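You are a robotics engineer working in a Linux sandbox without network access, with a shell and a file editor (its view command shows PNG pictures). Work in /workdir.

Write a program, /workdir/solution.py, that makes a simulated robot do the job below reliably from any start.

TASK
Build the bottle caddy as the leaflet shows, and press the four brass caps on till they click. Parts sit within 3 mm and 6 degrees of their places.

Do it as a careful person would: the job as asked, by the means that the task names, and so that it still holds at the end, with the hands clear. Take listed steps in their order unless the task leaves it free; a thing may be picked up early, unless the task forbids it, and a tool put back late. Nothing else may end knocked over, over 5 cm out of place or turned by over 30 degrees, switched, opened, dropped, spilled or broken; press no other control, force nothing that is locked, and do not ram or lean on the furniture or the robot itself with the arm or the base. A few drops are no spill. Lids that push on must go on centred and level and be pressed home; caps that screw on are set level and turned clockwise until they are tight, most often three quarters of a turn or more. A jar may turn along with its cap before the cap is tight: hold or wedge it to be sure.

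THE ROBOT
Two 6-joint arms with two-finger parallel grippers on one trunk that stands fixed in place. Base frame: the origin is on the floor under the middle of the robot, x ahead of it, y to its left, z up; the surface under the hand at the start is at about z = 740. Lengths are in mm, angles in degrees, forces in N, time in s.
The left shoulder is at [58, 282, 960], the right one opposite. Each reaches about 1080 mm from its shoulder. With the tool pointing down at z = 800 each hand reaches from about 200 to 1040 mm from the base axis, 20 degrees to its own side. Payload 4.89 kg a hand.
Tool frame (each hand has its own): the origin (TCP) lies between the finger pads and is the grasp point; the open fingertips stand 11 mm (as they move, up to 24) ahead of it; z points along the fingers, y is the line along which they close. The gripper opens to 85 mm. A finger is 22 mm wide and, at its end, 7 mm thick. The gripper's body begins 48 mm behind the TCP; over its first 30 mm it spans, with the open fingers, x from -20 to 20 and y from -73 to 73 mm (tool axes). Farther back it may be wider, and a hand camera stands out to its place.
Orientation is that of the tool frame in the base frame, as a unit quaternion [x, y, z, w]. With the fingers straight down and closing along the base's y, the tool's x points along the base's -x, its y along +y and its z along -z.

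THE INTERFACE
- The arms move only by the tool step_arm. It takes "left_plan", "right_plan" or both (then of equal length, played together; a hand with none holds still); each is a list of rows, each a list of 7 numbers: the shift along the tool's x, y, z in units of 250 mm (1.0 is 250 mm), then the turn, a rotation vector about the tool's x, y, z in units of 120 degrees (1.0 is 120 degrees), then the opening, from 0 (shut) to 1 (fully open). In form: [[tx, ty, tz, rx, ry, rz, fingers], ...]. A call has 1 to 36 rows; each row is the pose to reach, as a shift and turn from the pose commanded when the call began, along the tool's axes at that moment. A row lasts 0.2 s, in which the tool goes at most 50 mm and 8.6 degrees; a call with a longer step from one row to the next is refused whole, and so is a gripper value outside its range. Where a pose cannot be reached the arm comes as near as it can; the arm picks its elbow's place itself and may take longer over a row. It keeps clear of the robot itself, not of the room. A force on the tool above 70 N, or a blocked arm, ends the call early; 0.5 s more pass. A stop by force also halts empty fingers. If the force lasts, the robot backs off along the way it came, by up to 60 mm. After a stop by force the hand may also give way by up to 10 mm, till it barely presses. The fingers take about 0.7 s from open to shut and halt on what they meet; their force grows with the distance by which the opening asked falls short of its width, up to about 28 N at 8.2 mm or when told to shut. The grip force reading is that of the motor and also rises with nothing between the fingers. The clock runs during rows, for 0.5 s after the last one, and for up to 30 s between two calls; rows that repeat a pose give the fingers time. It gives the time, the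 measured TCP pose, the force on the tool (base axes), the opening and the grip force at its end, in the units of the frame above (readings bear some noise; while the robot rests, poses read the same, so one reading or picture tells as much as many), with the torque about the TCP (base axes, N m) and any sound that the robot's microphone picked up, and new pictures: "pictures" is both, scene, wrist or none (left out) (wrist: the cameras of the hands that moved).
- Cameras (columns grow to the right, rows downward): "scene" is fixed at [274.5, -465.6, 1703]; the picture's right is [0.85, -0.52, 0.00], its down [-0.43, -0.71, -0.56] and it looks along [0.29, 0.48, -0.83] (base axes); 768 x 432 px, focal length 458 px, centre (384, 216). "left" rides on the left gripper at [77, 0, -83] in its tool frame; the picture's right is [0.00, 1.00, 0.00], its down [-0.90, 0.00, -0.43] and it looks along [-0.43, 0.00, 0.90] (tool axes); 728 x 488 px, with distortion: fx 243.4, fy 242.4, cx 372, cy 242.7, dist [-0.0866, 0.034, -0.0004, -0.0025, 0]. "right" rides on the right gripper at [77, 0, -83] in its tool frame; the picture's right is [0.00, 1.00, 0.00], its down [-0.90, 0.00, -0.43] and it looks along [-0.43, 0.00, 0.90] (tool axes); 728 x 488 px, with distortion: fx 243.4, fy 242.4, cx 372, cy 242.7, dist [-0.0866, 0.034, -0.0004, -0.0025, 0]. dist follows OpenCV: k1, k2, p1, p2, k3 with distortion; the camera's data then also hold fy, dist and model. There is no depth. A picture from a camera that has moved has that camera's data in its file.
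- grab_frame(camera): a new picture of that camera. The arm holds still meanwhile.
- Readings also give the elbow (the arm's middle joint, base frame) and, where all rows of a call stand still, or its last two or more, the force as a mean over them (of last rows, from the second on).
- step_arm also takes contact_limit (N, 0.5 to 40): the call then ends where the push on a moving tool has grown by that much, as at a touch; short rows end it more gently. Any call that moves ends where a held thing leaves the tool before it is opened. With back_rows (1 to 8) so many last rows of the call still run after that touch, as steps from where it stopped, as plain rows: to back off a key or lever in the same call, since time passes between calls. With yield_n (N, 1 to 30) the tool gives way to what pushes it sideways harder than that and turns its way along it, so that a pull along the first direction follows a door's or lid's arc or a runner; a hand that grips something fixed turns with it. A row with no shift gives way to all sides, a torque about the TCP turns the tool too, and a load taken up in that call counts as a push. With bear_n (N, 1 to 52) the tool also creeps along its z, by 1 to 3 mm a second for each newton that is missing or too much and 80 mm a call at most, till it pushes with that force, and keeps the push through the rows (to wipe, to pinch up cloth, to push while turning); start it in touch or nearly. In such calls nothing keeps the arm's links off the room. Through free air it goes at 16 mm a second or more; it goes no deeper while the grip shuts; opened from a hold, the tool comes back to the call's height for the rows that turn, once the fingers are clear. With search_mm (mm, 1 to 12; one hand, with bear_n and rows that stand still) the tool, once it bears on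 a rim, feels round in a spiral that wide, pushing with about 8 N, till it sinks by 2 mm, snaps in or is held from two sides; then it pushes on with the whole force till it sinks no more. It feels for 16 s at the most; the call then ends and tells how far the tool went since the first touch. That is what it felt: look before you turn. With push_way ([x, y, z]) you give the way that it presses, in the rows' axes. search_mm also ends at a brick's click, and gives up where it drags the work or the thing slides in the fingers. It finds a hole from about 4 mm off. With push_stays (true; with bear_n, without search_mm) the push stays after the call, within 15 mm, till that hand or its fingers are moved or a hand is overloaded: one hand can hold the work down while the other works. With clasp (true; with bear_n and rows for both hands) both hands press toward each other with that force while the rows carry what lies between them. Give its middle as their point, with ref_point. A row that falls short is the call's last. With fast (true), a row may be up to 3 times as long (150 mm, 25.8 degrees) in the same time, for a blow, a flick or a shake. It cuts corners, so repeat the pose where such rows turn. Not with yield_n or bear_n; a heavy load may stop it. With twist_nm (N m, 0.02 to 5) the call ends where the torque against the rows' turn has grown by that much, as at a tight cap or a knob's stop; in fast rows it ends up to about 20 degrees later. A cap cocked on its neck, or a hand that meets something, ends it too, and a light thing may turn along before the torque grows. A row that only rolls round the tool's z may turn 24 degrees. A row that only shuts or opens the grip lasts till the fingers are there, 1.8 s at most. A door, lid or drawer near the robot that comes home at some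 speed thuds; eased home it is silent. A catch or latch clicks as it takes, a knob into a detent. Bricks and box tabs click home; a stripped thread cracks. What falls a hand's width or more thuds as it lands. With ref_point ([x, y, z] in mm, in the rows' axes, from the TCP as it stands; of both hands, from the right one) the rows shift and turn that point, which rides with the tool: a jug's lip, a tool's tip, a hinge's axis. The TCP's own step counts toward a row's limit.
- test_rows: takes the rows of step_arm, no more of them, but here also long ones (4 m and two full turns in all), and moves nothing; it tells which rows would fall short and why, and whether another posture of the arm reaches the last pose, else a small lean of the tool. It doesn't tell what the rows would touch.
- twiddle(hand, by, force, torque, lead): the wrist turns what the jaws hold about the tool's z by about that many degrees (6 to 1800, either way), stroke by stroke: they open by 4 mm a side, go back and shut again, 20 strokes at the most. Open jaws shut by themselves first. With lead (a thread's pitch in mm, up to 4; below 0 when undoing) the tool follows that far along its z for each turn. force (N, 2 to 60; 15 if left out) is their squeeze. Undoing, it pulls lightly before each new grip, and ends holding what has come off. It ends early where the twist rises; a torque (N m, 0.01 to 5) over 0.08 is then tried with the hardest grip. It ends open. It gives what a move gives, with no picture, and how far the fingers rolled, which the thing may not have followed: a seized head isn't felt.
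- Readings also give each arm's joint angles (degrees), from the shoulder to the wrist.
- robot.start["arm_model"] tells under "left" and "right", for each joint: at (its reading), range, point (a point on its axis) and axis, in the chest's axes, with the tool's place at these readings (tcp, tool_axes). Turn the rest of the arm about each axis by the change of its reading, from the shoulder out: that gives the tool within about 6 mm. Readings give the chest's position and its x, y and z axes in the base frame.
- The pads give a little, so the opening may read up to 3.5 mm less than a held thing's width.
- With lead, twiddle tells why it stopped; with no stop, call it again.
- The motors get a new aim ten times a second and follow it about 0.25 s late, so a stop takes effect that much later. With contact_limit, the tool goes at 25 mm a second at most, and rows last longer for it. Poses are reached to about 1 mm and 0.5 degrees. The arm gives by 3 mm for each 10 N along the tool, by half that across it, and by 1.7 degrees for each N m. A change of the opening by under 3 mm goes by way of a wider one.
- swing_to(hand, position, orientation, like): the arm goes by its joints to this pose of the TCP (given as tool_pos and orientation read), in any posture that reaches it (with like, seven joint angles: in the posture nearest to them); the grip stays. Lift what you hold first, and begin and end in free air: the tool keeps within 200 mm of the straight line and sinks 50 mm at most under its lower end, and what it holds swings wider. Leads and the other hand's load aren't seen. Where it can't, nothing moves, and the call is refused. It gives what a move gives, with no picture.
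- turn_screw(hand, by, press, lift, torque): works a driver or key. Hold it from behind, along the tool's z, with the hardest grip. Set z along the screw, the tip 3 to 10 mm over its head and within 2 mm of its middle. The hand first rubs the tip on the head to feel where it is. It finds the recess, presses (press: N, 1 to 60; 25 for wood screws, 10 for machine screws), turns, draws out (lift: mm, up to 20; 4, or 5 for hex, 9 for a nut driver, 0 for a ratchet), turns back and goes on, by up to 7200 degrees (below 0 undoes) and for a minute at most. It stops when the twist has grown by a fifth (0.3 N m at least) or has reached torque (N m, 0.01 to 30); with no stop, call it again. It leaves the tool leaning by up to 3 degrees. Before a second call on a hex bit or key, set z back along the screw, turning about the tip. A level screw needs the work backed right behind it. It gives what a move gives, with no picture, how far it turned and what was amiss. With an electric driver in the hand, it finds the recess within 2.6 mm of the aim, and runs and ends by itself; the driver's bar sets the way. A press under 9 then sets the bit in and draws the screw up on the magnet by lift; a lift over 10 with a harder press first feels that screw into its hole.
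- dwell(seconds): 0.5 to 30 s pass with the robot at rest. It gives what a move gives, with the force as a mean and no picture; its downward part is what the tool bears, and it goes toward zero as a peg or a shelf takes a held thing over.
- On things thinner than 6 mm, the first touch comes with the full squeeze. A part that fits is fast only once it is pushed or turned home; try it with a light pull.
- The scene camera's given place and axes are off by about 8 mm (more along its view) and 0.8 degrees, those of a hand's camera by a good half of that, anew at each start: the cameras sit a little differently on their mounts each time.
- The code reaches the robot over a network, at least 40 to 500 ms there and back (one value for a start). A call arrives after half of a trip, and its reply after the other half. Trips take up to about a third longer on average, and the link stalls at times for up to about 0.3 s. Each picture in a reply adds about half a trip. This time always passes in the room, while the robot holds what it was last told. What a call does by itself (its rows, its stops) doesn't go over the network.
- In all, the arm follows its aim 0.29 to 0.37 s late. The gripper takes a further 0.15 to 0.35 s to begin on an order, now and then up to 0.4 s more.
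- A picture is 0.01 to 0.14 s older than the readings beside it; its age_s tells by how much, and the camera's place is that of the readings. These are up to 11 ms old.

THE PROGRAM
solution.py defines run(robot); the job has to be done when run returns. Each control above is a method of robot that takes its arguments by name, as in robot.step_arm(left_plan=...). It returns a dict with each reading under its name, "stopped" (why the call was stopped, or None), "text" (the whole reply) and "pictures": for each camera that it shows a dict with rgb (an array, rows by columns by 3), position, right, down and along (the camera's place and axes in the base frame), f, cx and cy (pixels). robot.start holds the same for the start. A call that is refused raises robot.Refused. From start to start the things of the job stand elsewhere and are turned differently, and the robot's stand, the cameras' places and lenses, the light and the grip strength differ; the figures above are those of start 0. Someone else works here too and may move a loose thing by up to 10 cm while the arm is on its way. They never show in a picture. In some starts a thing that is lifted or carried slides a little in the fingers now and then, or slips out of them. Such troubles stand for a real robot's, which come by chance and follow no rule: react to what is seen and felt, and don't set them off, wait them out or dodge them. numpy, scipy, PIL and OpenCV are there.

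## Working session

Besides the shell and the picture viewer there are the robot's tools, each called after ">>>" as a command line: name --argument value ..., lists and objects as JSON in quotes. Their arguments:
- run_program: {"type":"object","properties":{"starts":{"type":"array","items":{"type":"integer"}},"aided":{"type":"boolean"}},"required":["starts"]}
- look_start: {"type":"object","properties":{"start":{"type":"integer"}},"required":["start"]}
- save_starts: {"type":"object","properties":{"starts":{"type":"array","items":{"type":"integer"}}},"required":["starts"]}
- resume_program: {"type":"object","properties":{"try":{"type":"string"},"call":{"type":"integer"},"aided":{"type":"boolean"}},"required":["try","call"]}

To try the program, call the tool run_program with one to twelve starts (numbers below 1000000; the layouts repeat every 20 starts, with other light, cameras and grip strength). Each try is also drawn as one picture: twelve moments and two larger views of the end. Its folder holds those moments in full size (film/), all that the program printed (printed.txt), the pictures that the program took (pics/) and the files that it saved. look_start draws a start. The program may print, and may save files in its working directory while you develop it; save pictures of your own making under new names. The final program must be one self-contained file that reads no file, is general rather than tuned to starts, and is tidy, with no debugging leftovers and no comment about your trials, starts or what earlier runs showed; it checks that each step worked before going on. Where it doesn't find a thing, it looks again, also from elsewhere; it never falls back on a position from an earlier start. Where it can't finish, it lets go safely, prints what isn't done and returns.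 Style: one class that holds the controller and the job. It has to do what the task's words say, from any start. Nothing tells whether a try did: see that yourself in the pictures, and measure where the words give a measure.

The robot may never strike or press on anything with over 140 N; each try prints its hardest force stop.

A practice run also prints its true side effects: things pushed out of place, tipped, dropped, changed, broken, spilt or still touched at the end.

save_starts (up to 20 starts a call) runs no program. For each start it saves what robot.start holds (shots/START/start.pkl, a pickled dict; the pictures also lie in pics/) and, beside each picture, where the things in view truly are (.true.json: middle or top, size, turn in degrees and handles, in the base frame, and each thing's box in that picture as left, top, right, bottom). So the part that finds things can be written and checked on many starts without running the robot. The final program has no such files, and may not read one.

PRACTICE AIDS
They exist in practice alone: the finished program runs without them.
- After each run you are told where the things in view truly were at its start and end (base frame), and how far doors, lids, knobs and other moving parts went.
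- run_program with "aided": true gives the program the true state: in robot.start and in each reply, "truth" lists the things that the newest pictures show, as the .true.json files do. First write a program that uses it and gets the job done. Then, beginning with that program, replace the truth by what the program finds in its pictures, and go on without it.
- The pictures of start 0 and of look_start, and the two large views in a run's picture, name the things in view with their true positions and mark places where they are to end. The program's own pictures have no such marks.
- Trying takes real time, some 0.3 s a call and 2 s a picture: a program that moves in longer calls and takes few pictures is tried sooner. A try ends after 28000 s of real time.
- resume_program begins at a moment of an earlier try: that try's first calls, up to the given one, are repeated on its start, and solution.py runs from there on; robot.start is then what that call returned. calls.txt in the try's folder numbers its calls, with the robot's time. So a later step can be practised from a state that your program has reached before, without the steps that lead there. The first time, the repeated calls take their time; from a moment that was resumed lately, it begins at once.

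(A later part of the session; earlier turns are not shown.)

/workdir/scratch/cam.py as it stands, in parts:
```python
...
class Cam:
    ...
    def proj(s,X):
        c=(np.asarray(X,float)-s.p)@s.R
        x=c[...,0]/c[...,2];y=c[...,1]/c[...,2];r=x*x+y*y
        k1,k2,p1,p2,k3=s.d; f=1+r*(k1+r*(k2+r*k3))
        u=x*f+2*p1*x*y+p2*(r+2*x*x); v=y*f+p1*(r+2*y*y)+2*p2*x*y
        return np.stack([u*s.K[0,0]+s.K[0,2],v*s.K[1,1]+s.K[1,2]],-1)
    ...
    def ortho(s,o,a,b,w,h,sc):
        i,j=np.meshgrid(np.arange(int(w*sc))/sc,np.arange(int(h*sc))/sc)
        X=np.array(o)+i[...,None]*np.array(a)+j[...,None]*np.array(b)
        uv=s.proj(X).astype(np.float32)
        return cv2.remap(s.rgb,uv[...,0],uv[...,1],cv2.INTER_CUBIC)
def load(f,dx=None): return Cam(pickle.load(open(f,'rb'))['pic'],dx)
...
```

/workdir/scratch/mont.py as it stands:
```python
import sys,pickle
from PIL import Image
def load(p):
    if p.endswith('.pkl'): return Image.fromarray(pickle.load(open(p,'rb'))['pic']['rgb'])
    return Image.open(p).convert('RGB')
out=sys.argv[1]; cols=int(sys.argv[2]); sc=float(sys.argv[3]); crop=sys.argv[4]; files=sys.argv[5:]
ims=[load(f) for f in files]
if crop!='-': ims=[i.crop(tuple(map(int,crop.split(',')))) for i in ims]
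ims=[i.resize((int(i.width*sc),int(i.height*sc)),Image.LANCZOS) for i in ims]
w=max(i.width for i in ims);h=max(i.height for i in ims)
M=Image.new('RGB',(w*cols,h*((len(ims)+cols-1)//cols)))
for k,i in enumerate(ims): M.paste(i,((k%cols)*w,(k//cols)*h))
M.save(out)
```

>>> run_program --starts '[0]'

```text
start 0: the program ran to its end; ended at 225 s after 135 calls; force stops 0; side effects: none; picture: runs/004_start0/film.png
truly, at the start (base frame, mm): caddy base middle [615.0, 101.0, 750.0], turned 11.0 degrees; corner post middle [520.0, -100.0, 811.0], turned 90.0 degrees; corner post middle [580.0, -100.0, 811.0], turned 90.0 degrees; corner post middle [640.0, -100.0, 811.0], turned 90.0 degrees; corner post middle [700.0, -100.0, 811.0], turned 90.0 degrees; slotted divider middle [610.0, 295.0, 789.0], turned 0.0 degrees; short side middle [610.0, 369.0, 794.0], turned 0.0 degrees; long side middle [610.0, 443.0, 794.0], turned 0.0 degrees; slotted divider middle [610.0, 332.0, 789.0], turned 0.0 degrees; short side middle [610.0, 406.0, 794.0], turned 0.0 degrees; long side middle [610.0, 480.0, 794.0], turned 0.0 degrees; handle board middle [610.0, 517.0, 850.0], turned 0.0 degrees; long rail middle [625.0, -275.0, 748.0], turned 0.0 degrees; short rail middle [621.0, -164.0, 748.0], turned -1.0 degrees; long rail middle [651.0, -383.0, 748.0], turned -151.0 degrees; short rail middle [719.0, -229.0, 748.0], turned -3.0 degrees
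truly, at the end (base frame, mm): caddy base middle [615.0, 101.0, 750.0], turned 11.0 degrees; corner post middle [520.0, -100.0, 811.0], turned 90.0 degrees; corner post middle [579.0, -100.0, 811.0], turned 90.0 degrees; corner post middle [640.0, -100.0, 811.0], turned 90.0 degrees; corner post middle [700.0, -100.0, 811.0], turned 90.0 degrees; slotted divider middle [610.0, 295.0, 789.0], turned 0.0 degrees; short side middle [610.0, 369.0, 794.0], turned 0.0 degrees; long side middle [610.0, 443.0, 794.0], turned 0.0 degrees; slotted divider middle [610.0, 332.0, 789.0], turned 0.0 degrees; short side middle [610.0, 406.0, 794.0], turned 0.0 degrees; long side middle [610.0, 480.0, 794.0], turned 0.0 degrees; handle board middle [611.0, 514.0, 850.0], turned 0.0 degrees; long rail middle [625.0, -275.0, 748.0], turned 0.0 degrees; short rail middle [621.0, -164.0, 748.0], turned -1.0 degrees; long rail middle [651.0, -383.0, 748.0], turned -151.0 degrees; short rail middle [719.0, -229.0, 748.0], turned -3.0 degrees
26.9 None
l 217.7 [580. 295. 860.] d [ 0.7 -0.1  1.2] dR [ 0.   -0.11  0.  ] F [0.2, 0.5, -0.5] T [0.01, 0.01, 0.03] w 6.0 26.4 None
l 220.2 [580. 295. 826.] d [ 0.2 -0.8  0.7] dR [-0.34 -0.11  0.  ] F [0.3, 4.2, 3.9] T [0.14, 0.0, 0.03] w 6.0 27.0 None
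l 222.9 [580. 295. 826.] d [ 0.2 -0.8  0.8] dR [-0.34 -0.11  0.  ] F [0.6, -0.4, 0.4] T [0.0, 0.01, 0.0] w 29.8 0.0 None
l 224.8 [ 580.  295. 1000.] d [-0.3 -1.5  0.4] dR [0.11 0.11 0.  ] F [0.3, -0.1, 0.3] T [0.02, 0.03, -0.01] w 29.8 0.1 None
.
.
.
.
.
.
.
.
.
.
.
.
.
.
.
.
.
.
.
.
.
.
.
.
.
.
.
.
.
.
.
.
.
.
.
.
.
.
.
.
.
.
.
.
.
.
.
.
.
.
.
.
.
.
.
.
.
.
.
.
.
.
.
.
.
.
.
.
.
.
.
.
.
.
.
.
.
.
.
.
.
.
.
.
.
.
.
.
.
.
.
.
.
.
.
.
.
.
.
.
.
.
.
.
.
.
.
.
.
.
.
.
.
.
.
.
.
.
.
.
.
.
.
.
.
.
.
.
.
.
.
.
.
.
.
.
.
.
.
.
.
.
.
.
.
.
.
.
.
.
.
.
.
.
.
.
.
.
.
.
.
.
.
.
.
.
.
.
.
.
.
.
.
.
.
.
.
.
.
.
.
.
.
.
.
.
.
.
.
.
.
.
.
.
.
.
.
.
.
.
.
.
.
.
.
.
.
.
.
.
.
.
.
.
.
.
.
.
.
.
.
.
.
.
.
.
.
.
.
.
.
.
.
.
.
.
.
.
.
.
.
.
.
.
.
.
.
.
.
.
.
.
.
.
.
.
.
.
.
.
.
.
.
.
.
.
.
.
.
.
.
.
.
.
.
.
.
.
.
.
.
.
.
.
.
.
.
.
.
.
.
.
.
.
.
.
.
.
.
.
.
.
.
.
.
.
.
.
.
.
.
.
.
.
.
.
.
.
.
.
.
.
.
.
.
.
.
.
.
.
.
.
.
.
.
.
.
.
.
.
.
.
.
.
.
.
.
.
.
.
.
.
.
.
.
.
.
.
.
.
.
.
.
.
.
.
.
.
.
.
.
.
.
.
.
.
.
.
.
.
.
.
.
.
.
.
.
.
.
.
.
.
.
.
.
.
.
.
.
.
.
.
.
.
.
.
.
.
.
.
.
.
.
.
.
.
.
.
.
.
.
.
.
.
.
.
.
.
.
.
.
.
.
.
.
.
.
.
.
.
.
.
.
.
.
.
.
.
.
.
.
.
.
.
.
.
.
.
.
.
.
.
.
.
.
.
.
.
.
.
.
.
.
.
.
.
.
.
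.
.
.
.
.
.
.
.
.
.
.
.
.
.
.
.
.
.
.
.
.
.
.
.
.
.
.
.
.
.
.
.
.
.
.
.
.
.
.
.
.
.
.
.
.
.
.
.
.
.
.
.
.
.
.
.
.
.
.
.
.
.
.
.
.
.
.
.
.
.
.
.
.
.
.
.
.
.
.
.
.
.
.
.
.
.
.
.
.
.
.
.
.
.
.
.
.
.
.
.
.
.
.
.
.
.
.
.
.
.
.
.
.
.
.
.
.
.
.
.
.
.
.
.
.
.
.
.
.
.
.
.
.
.
.
.
.
.
.
.
.
.
.
.
.
.
.
.
.
.
.
.
.
.
.
.
.
.
.
.
.
.
.
.
.
.
.
.
.
.
.
.
.
.
.
.
.
.
.
.
.
.
.
.
.
.
.
.
.
.
.
.
.
.
.
.
.
.
.
.
.
.
.
.
.
.
.
.
.
.
.
.
.
.
.
.
.
.
.
.
.
.
.
.
.
.
.
.
.
.
.
.
.
.
.
.
.
.
.
.
.
.
.
.
.
.
.
.
.
.
.
.
.
.
.
.
.
.
.
.
.
.
.
.
.
.
.
.
.
.
.
.
.
.
.
.
.
.
.
.
.
.
.
.
.
.
.
.
.
.
.
.
.
.
.
.
.
.
.
.
.
.
.
.
.
.
.
.
.
.
.
.
.
.
.
.
.
.
.
.
.
.
.
.
.
.
.
.
.
.
.
.
.
.
.
.
.
.
.
.
.
.
.
.
.
.
.
.
.
.
.
.
.
.
.
.
.
.
.
.
.
.
.
.
.
.
.
.
.
.
.
.
.
.
.
.
.
.
.
.
.
.
.
.
.
.
.
.
.
.
.
.
.
.
.
.
.
.
.
.
.
.
.
.
.
.
.
.
.
.
.
.
.
.
.
.
.
.
.
.
.
.
.
.
.
.
.
.
.
.
.
.
.
.
.
.
.
.
.
.
.
.
.
.
.
.
.
.
.
.
.
.
.
.
.
.
.
.
.
.
.
.
.
.
.
.
.
.
.
.
.
.
.
.
.
.
.
.
.
.
.
.
.
.
.
.
.
.
.
.
.
.
.
.
.
.
.
.
.
.
.
.
.
.
.
.
.
.
.
.
.
.
.
.
.
.
.
.
.
.
.
.
```

View /workdir/scratch/a.png

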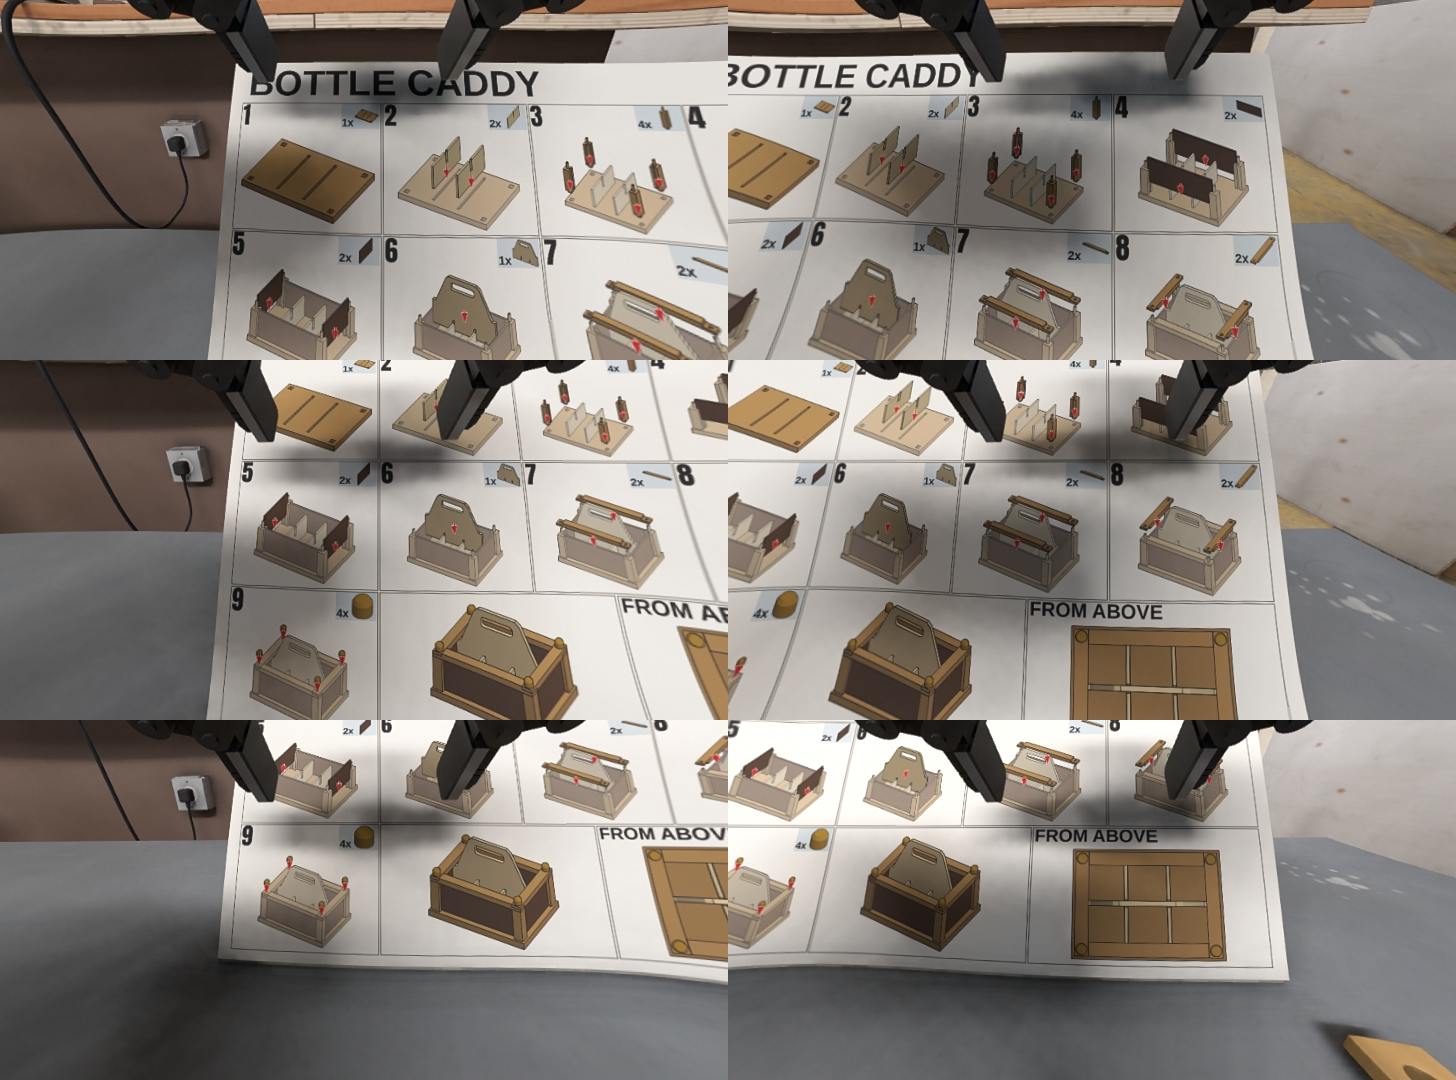

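```bash
cd /workdir; R=runs/004_start0; sed -n '/SMALL/,/END/p' $R/printed.txt | cut -d' ' -f3- | sed 's/F \[.*//' ; grep RESYNC $R/printed.txt; grep -E '^l' $R/printed.txt | tail -22 | head -12 | cut -c1-170;  python3 scratch/mont.py scratch/a.png 2 1 - $R/{pside0,pside1,pside2,grip0,grip1,grip2}.pkl;  python3 scratch/mont.py scratch/b.png 2 1 - $R/{hside0,hside1,dside0,dg1,ptop0,ptop1}.pkl
```

```text
SMALL
[ 640.  200. 1000.] d [-0.7 -1.  -1.9] dR [0. 0. 0.] 
[ 640.5  200.  1000. ] d [-1.2 -1.  -1.9] dR [0. 0. 0.] 
[ 641.  200. 1000.] d [-0.7 -0.5 -1.2] dR [0. 0. 0.] 
[ 641.5  200.  1000. ] d [-1.1 -0.4 -1.2] dR [0. 0. 0.] 
[ 641.  200. 1000.] d [-1.1 -1.1 -0.3] dR [0. 0. 0.] 
[ 640.5  200.  1000. ] d [-0.5 -0.9 -0.6] dR [0. 0. 0.] 
[ 640.5  201.  1000. ] d [ 0.2 -1.1 -0.2] dR [0. 0. 0.] 
[ 640.5  200.  1000. ] d [-0.4 -0.9 -0.4] dR [0. 0. 0.] 
[640.5 200.  998. ] d [-0.6 -0.9  0.5] dR [0. 0. 0.] 
[640.5 200.  996. ] d [0.3 0.  0.3] dR [0. 0. 0.] 
[640.5 200.  991. ] d [ 0.1 -0.2  0.5] dR [0. 0. 0.] 
[640.5 200.  986. ] d [ 0.1 -0.1  1.3] dR [0. 0. 0.] 
[640.5 200.  976. ] d [0.1 0.  0.1] dR [0. 0. 0.] 
[640.5 200.  966. ] d [-0.4 -1.1  0.5] dR [0. 0. 0.] 
[640.5 200.  956. ] d [-0.7 -0.2  0.6] dR [0. 0. 0.] 
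[640.5 200.  936. ] d [ 0.5 -0.9  0.3] dR [0. 0. 0.] 
[640.5 200.  916. ] d [ 0.3 -0.9  0.1] dR [0. 0. 0.] 
[640.5 200.  936. ] d [0.6 0.1 0.7] dR [0. 0. 0.] 
[640.5 200.  956. ] d [0.4 0.3 0.5] dR [0. 0. 0.] 
[640.5 200.  966. ] d [ 0.5  0.1 -0.3] dR [0. 0. 0.] 
[640.5 200.  976. ] d [0.2 0.  0.3] dR [0. 0. 0.] 
END
l 163.6 [ 580.  200. 1080.] d [ 0.6 -0.1  0.4] dR [ 0.   -0.16  0.  ] F [-1.2, -0.6, 0.2] T [-0.02, 0.04, -0.02] w 85.0 0.0 None
l 167.1 [ 610.  400. 1080.] d [ 0.1 -1.2  0.6] dR [ 0.23 -0.23 -0.11] F [0.1, 0.4, 0.6] T [0.02, 0.03, -0.03] w 29.9 0.1 None
l 169.0 [ 610.  517. 1000.] d [ 0.9 -1.1 -1.2] dR [ 0.34 -0.23  0.  ] F [0.2, 0.4, -0.6] T [0.0, -0.02, -0.01] w 29.9 0.0 None
l 170.5 [610. 517. 950.] d [ 0.3 -2.2 -0.7] dR [ 0.23 -0.23  0.  ] F [-0.3, -0.2, 0.2] T [0.04, -0.01, -0.02] w 29.9 0.1 None
l 173.1 [610. 517. 950.] d [ 0.2 -2.  -0.6] dR [-0.11 -0.23  0.  ] F [-0.5, 1.0, 0.5] T [0.16, 0.0, 0.02] w 8.9 27.4 None
l 175.0 [ 610.  517. 1090.] d [-0.1  0.6 -0.6] dR [0. 0. 0.] F [0.2, -0.1, -2.2] T [0.01, 0.02, 0.01] w 8.9 27.7 None
l 178.2 [ 610.  200. 1090.] d [ 1.1 -0.1  0.2] dR [ 0.   -0.11  0.  ] F [0.4, 0.7, -2.1] T [0.0, -0.03, 0.01] w 8.9 27.8 None
l 190.4 [ 610.  517. 1090.] d [1.3 0.  1.7] dR [-0.11 -0.11  0.  ] F [-0.1, -0.6, -2.7] T [0.0, 0.01, -0.01] w 8.9 27.3 None
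l 192.2 [610. 517. 985.] d [ 1.1  0.3 -0.2] dR [ 0.   -0.11  0.  ] F [-0.7, 0.5, -2.4] T [0.03, 0.02, 0.01] w 8.9 27.7 None
l 194.7 [610. 517. 949.] d [1.6 1.  0.6] dR [ 0.   -0.11  0.  ] F [0.1, -0.4, -1.5] T [-0.04, -0.03, -0.04] w 8.9 28.4 None
l 196.8 [610. 517. 949.] d [1.6 1.  0.6] dR [ 0.   -0.11  0.  ] F [0.4, -0.4, -0.4] T [-0.01, 0.0, 0.0] w 30.1 0.1 None
l 198.7 [ 610.  517. 1090.] d [ 1.2  0.1 -0.4] dR [ 0.   -0.11  0.  ] F [0.2, -0.3, 0.6] T [0.02, -0.01, 0.01] w 30.1 0.0 None
```

View /workdir/scratch/a.png

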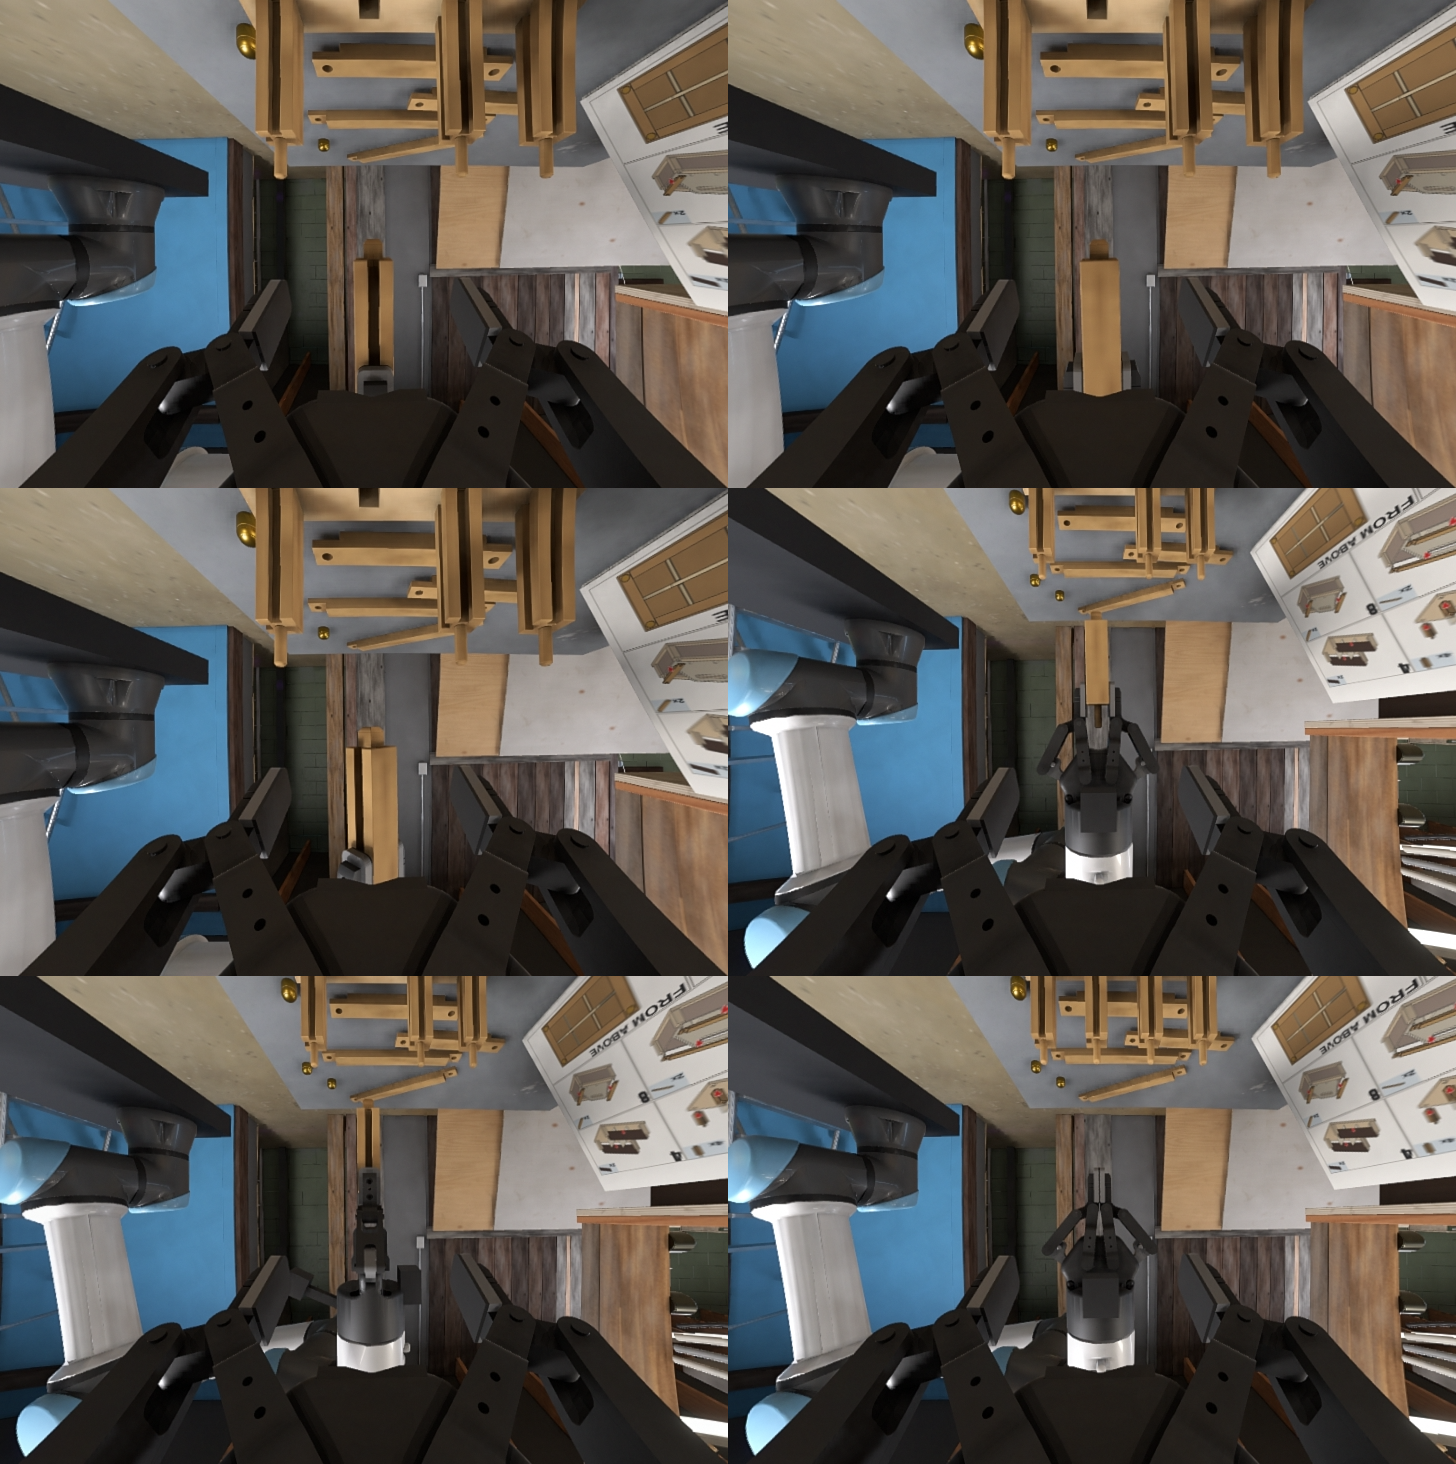

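View /workdir/scratch/b.png

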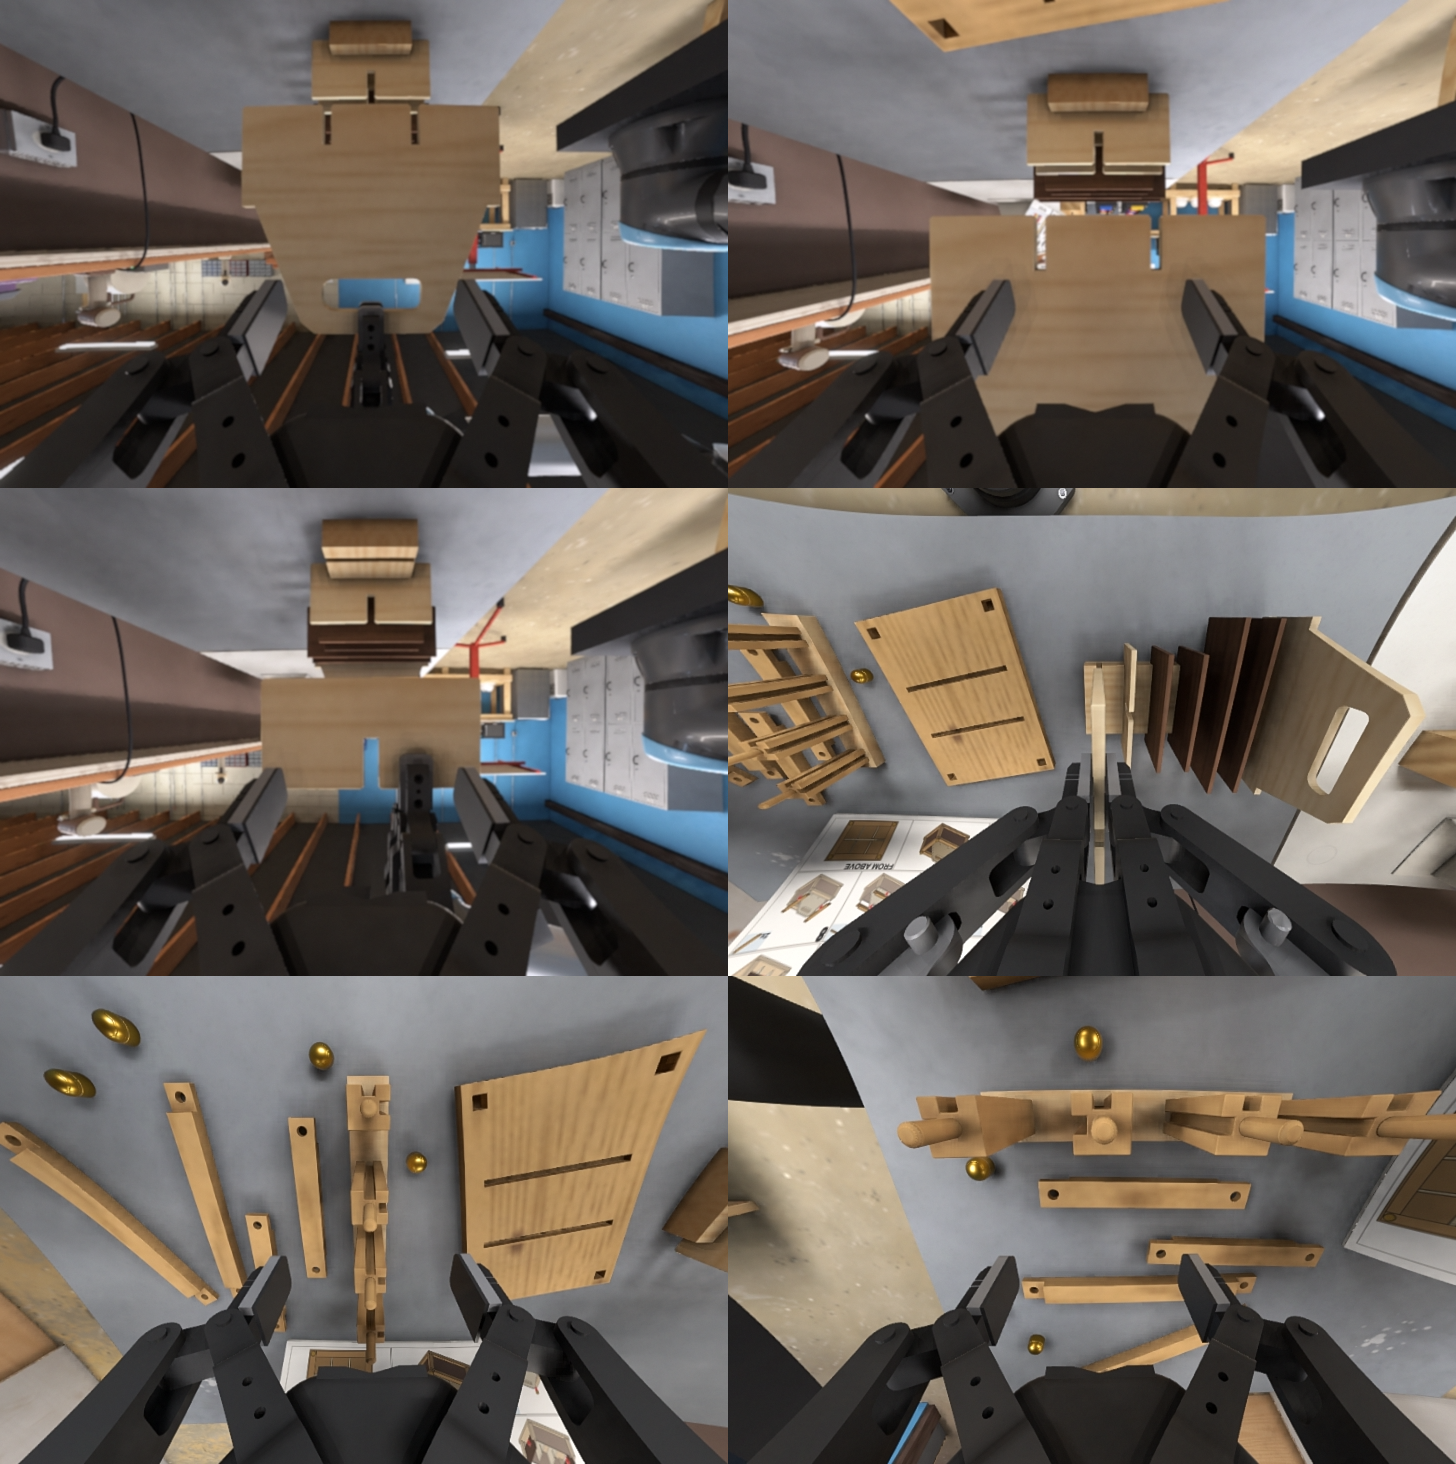

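```bash
cd /workdir/scratch; python3 -c "
from cam import *
from PIL import Image
R='../runs/004_start0/'
a=np.radians(11);ex=np.array([np.cos(a),np.sin(a),0]);ey=np.array([-np.sin(a),np.cos(a),0]);o=np.array([615,101,760.])
M=Image.new('RGB',(1500,1000))
c=load(R+'base6.pkl'); M.paste(Image.fromarray(c.ortho(o-140*ex+100*ey,ex,-ey,125,62,8)),(0,0))
c=load(R+'ptop1.pkl'); M.paste(Image.fromarray(c.rgb).crop((330,100,420,190)).resize((500,500),Image.BICUBIC),(1000,0))
c=load(R+'pside1.pkl'); M.paste(Image.fromarray(c.rgb).crop((340,225,400,285)).resize((500,500),Image.BICUBIC),(0,500))
M.paste(Image.fromarray(c.rgb).crop((425,110,495,190)).resize((437,500),Image.BICUBIC),(500,500))
c=load(R+'hside1.pkl'); M.paste(Image.fromarray(c.rgb).crop((280,200,360,280)).resize((500,500),Image.BICUBIC),(1000,500))
M.save('a.png')
"
```

```text
(no output)
```

View /workdir/scratch/a.png

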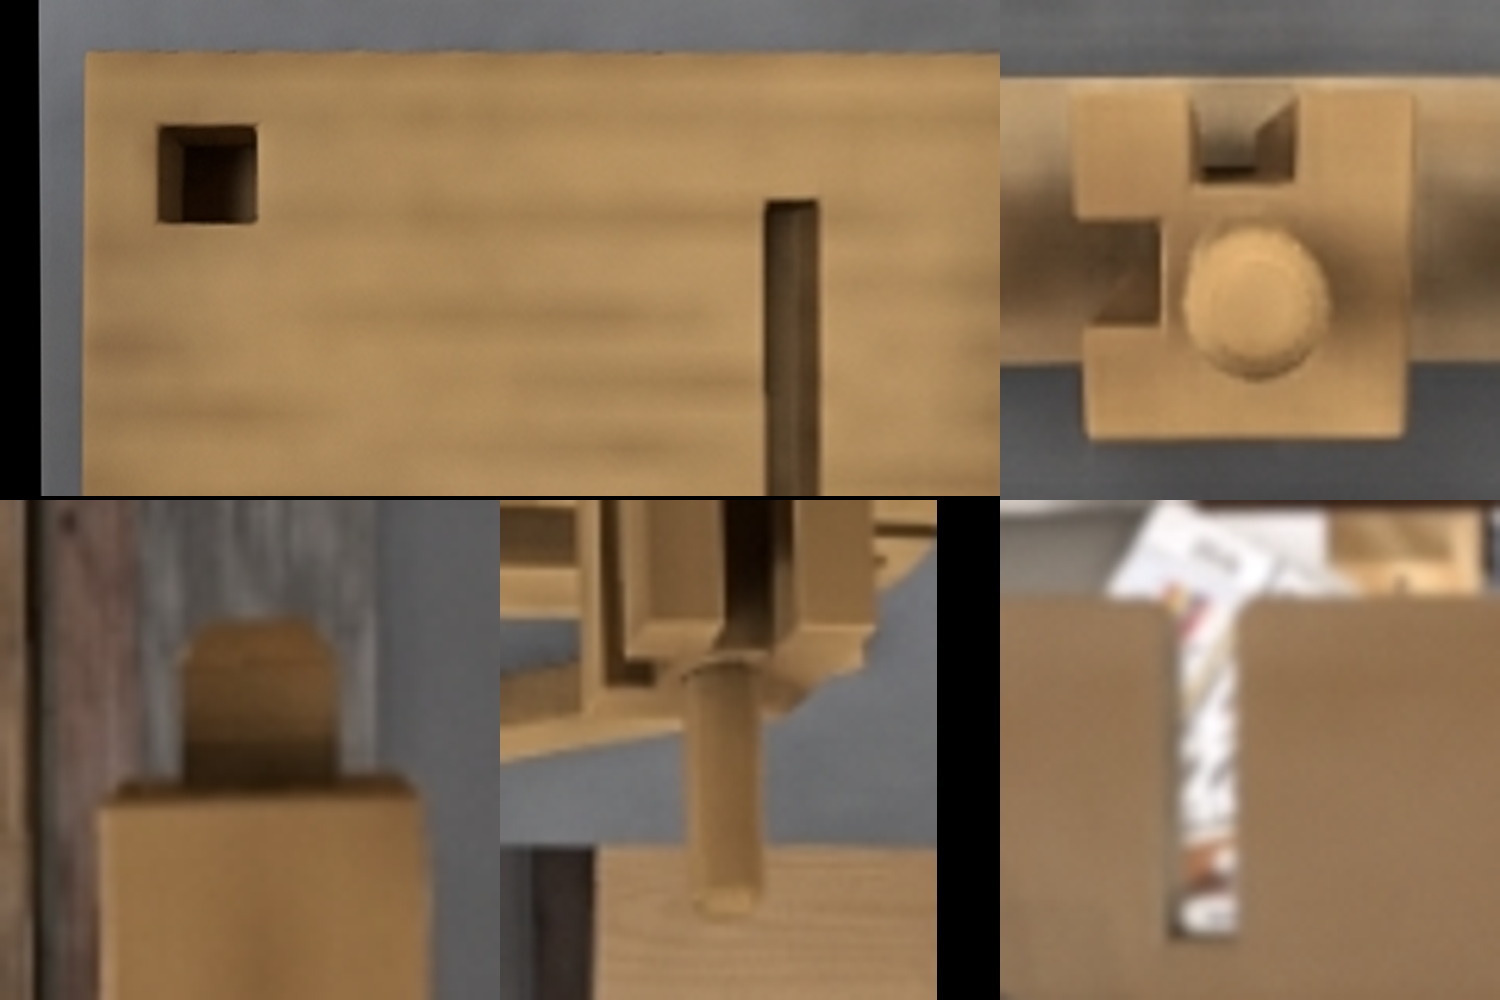

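```bash
cd /workdir/scratch; cat > fit0.py <<'EOF'
from cam import *
from scipy.optimize import least_squares
from scipy.ndimage import map_coordinates, gaussian_filter1d
import sys
def rect(cx,cy,a,b,z):
    P=np.array([[cx-a,cy-b,z],[cx+a,cy-b,z],[cx+a,cy+b,z],[cx-a,cy+b,z]])
    return [(P[i],P[(i+1)%4]) for i in range(4)]
def base_edges(g):
    hx,hy,hs,gx,gw,gl,L,W=g
    E=rect(0,0,L,W,0)
    for sx in(-1,1):
        for sy in(-1,1): E+=rect(sx*hx,sy*hy,hs/2,hs/2,0)
        E+=rect(sx*gx,0,gw/2,gl/2,0)
    return np.array(E)
g0=np.array([117,80,12.4,38,6.8,153,134,97.])
def samples(E,step=4):
    idx=[];t=[]
    for i,(a,b) in enumerate(E):
        l=np.linalg.norm(b-a);n=max(2,int(l/(step if l>20 else 2.5)))
        for s in np.linspace(2.2/l,1-2.2/l,n): idx.append(i);t.append(s)
    return np.array(idx),np.array(t)
def search(img,uv,nrm,R):
    s=np.arange(-R-2,R+2.01,0.5);tg=np.c_[-nrm[:,1],nrm[:,0]]
    prof=0
    for k in(-1,0,1):
        q=(uv[:,None]+s[None,:,None]*nrm[:,None]+k*tg[:,None]).astype(np.float32)
        prof=prof+cv2.remap(img,q[...,0],q[...,1],cv2.INTER_LINEAR)/3
    gr=np.linalg.norm(gaussian_filter1d(prof,1.6,axis=1,order=1),axis=2)*2
    sc=gr*np.exp(-0.5*(s/R)**2);pk=np.zeros_like(gr,bool);pk[:,1:-1]=(gr[:,1:-1]>=gr[:,:-2])&(gr[:,1:-1]>gr[:,2:]);pk[:,np.abs(s)>R]=False
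    j=np.argmax(sc*pk,1).clip(1,len(s)-2);r=np.arange(len(j))
    a,b,c=gr[r,j-1],gr[r,j],gr[r,j+1]
    return s[j]+0.25*(a-c)/np.minimum(a-2*b+c,-1e-6),b*pk[r,j]
def run(files,pose0,freeg=True,freef=False):
    pics=[pickle.load(open(f,'rb'))['pic'] for f in files]
    idx,t=samples(base_edges(g0))
    x=np.r_[pose0,np.zeros(6),g0,np.zeros(4)]
    def cam(i,x):
        c=Cam(pics[i],x[4:10]); c.K[0,0]*=1+x[18]/100;c.K[1,1]*=1+x[18]/100;c.K[0,2]+=x[19];c.K[1,2]+=x[20];c.d=c.d+[x[21]/100,0,0,0,0];return c
    def pts(x):
        E=base_edges(x[10:18]);Rz=Rot.from_euler('z',x[3],degrees=True).as_matrix();E=E@Rz.T+x[:3]
        d=E[idx,1]-E[idx,0];return E[idx,0]+t[:,None]*d,d/np.linalg.norm(d,axis=1,keepdims=True)
    for R in (12,8,5,3,2,2):
        obs=[];P,D=pts(x)
        for i in range(len(pics)):
            c=cam(i,x);uv=c.proj(P);tg=c.proj(P+D*0.5)-uv;tg/=np.linalg.norm(tg,axis=1,keepdims=True);n=np.c_[-tg[:,1],tg[:,0]]
            cc=(P-c.p)@c.R
            ok=(cc[:,2]>20)&(np.hypot(cc[:,0],cc[:,1])<1.9*cc[:,2])&(uv[:,0]>8)&(uv[:,0]<720)&(uv[:,1]>8)&((uv[:,1]<268)|((np.abs(uv[:,0]-372)<70)&(uv[:,1]<380)))
            off,st=search(c.rgb.astype(np.float32),uv[ok],n[ok],R);k=np.flatnonzero(ok)[st>6]
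            obs.append((k,uv[k]+n[k]*off[st>6,None],n[k]))
        def res(x,split=False):
            P,_=pts(x);r=[((cam(i,x).proj(P[k])-q)*n).sum(1) for i,(k,q,n) in enumerate(obs)]
            if split: return r
            return np.r_[np.concatenate(r),(x[10:18]-g0)*(0.01 if freeg and R<4 else 30),x[18:]*(0.01 if freef and R<4 else 100),x[4:7]*0.02]
        s=least_squares(res,x,loss='cauchy',f_scale=max(0.3,R/6));x=s.x
    np.set_printoptions(precision=2,suppress=True,linewidth=150)
    print('pose',x[:4],'cam',x[4:10],'\ngeo',x[10:18],'intr',x[18:])
    print([ (len(r),round(float(np.median(np.abs(r))),2)) for r in res(x,True)])
    P,_=pts(x)
    for i,(k,q,n) in enumerate(obs):
        s=least_squares(lambda d:((cam(i,x).proj(P[k]+d)-q)*n).sum(1),np.zeros(3),loss='cauchy',f_scale=0.3); print(i,s.x,round(float(np.median(np.abs(s.fun))),2),end=' | ')
    print()
    return x
if __name__=='__main__':
    F=[f'../runs/004_start0/base{i}.pkl' for i in range(8)]
    run(F,[615,101,760,11]); run(F,[615,101,760,11],freef=True)
    F=[f'../runs/002_start0/{i}.pkl' for i in ('base0','post0','post1','post3','leaf3','leaf4','leaf1')]
    run(F,[615,101,760,11]); run(F,[615,101,760,11],freef=True)
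EOF
python3 fit0.py
```

```text
pose [614.67 101.17 759.19  10.63] cam [-0.24  2.52 -7.52 -0.02  0.49  0.53] 
geo [116.95  79.9   13.37  38.01   7.36 153.4  133.65  96.52] intr [ 0.   -0.52 -0.   -0.  ]
[(392, 0.18), (425, 0.1), (422, 0.07), (413, 0.14), (395, 0.1), (316, 0.15), (244, 0.18), (247, 0.21)]
0 [-0.06  0.25 -0.23] 0.12 | 1 [ 0.07 -0.09 -0.17] 0.08 | 2 [-0.05  0.06  0.09] 0.07 | 3 [-0.2  -0.01  0.2 ] 0.08 | 4 [-0.03 -0.11  0.02] 0.09 | 5 [ 0.08 -0.07 -0.05] 0.09 | 6 [-0.07  0.05 -0.14] 0.13 | 7 [0.05 0.08 0.14] 0.1 | 
pose [614.7  101.14 759.13  10.67] cam [-0.26  2.31 -7.56  0.11  0.5   0.49] 
geo [117.15  80.06  13.37  38.07   7.38 153.75 133.88  96.7 ] intr [-0.08 -0.52 -0.9   0.06]
[(392, 0.18), (424, 0.1), (422, 0.08), (413, 0.16), (395, 0.1), (316, 0.14), (244, 0.1), (247, 0.17)]
0 [-0.08  0.3  -0.21] 0.12 | 1 [ 0.06 -0.09 -0.16] 0.08 | 2 [-0.02  0.09  0.16] 0.06 | 3 [-0.23 -0.01  0.19] 0.08 | 4 [-0.05 -0.08  0.07] 0.08 | 5 [ 0.09 -0.03 -0.1 ] 0.1 | 6 [-0.04 -0.02 -0.08] 0.1 | 7 [0.04 0.04 0.11] 0.1 | 
pose [614.21 101.82 758.77  10.59] cam [ 1.98  2.63 -1.89 -0.55 -0.29  0.09] 
geo [117.06  80.1   12.9   38.02   6.91 153.18 133.97  96.85] intr [-0. -0.  0.  0.]
[(406, 0.09), (232, 0.15), (236, 0.08), (248, 0.09), (117, 0.14), (116, 0.1), (77, 0.11)]
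0 [-0.05 -0.02 -0.12] 0.08 | 1 [ 0.24 -0.07  0.14] 0.11 | 2 [-0.03  0.06 -0.09] 0.08 | 3 [-0.01  0.02  0.09] 0.08 | 4 [0.01 0.02 0.18] 0.07 | 5 [-0.1   0.07  0.01] 0.06 | 6 [ 0.03 -0.1   0.2 ] 0.06 | 
pose [614.18 101.83 759.01  10.58] cam [ 1.88  3.19 -1.81 -0.56 -0.28  0.11] 
geo [117.04  80.09  12.88  38.02   6.9  153.21 133.92  96.85] intr [-0.17 -0.01  0.56  0.03]
[(406, 0.09), (232, 0.11), (236, 0.09), (248, 0.09), (117, 0.12), (116, 0.09), (77, 0.05)]
0 [-0.02 -0.05 -0.12] 0.08 | 1 [ 0.17 -0.1   0.32] 0.12 | 2 [-0.01  0.09 -0.17] 0.08 | 3 [-0.02  0.02  0.11] 0.08 | 4 [0.02 0.03 0.13] 0.06 | 5 [-0.07  0.06  0.01] 0.06 | 6 [ 0.   -0.05  0.09] 0.05 | 
```

```bash
cd /workdir/scratch; cat > meas.py <<'EOF'
from cam import *
from PIL import Image, ImageDraw
CL=np.array([-0.24,2.52,-7.52,-0.02,0.49,0.53]);CR=np.array([1.98,2.63,-1.89,-0.55,-0.29,0.09])
def grid(c,o,a,b,x0,x1,y0,y1,sc,st=10):
    a=np.array(a,float);b=np.array(b,float)
    im=Image.fromarray(c.ortho(np.array(o)+x0*a+y1*b,a,-b,x1-x0,y1-y0,sc));d=ImageDraw.Draw(im)
    for x in range(int(np.ceil(x0/st))*st,int(x1)+1,st):
        d.text(((x-x0)*sc+1,0),str(x),fill=(0,255,0))
        for y in range(int(np.ceil(y0/st))*st,int(y1)+1,st):
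            u,v=(x-x0)*sc,(y1-y)*sc; d.line([u-2,v,u+2,v],fill=(0,255,255));d.line([u,v-2,u,v+2],fill=(0,255,255))
    for y in range(int(np.ceil(y0/st))*st,int(y1)+1,st): d.text((0,(y1-y)*sc),str(y),fill=(0,255,0))
    return im
def tcp(f,h): return np.array(pickle.load(open(f,'rb'))['last'][h+'_tool_pos'])
if __name__=='__main__':
    R='../runs/004_start0/';R2='../runs/002_start0/'
    M=Image.new('RGB',(1500,1150))
    t=tcp(R+'hside0.pkl','left');M.paste(grid(load(R+'hside0.pkl',CR),t+[-0.2,-4.5,-199.4],[1,0,0],[0,0,1],-125,20,-10,210,4),(0,0))
    t=tcp(R+'dside0.pkl','left');M.paste(grid(load(R+'dside0.pkl',CR),t+[30,-3,-77],[1,0,0],[0,0,1],-20,85,-8,85,4),(600,0))
    t=tcp(R+'grip2.pkl','right');M.paste(grid(load(R+'grip2.pkl',CL),t+[0,12,0],[1,0,0],[0,0,1],-10,80,-30,150,3),(1220,0))
    t=tcp(R+'grip1.pkl','right');M.paste(grid(load(R+'grip1.pkl',CL),t+[0,0,0],[1,0,0],[0,0,1],-120,70,-30,170,3),(900,550))
    t=tcp(R+'grip0.pkl','right');M.paste(grid(load(R+'grip0.pkl',CL),t+[0,12,0],[1,0,0],[0,0,1],-20,75,-110,140,3),(600,390))
    M.paste(grid(load(R2+'rail1.pkl',CR),[625,-275,748],[1,0,0],[0,1,0],-140,-80,-20,20,6),(0,900))
    M.save('a.png')
EOF
python3 meas.py
```

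```text
(no output)
```

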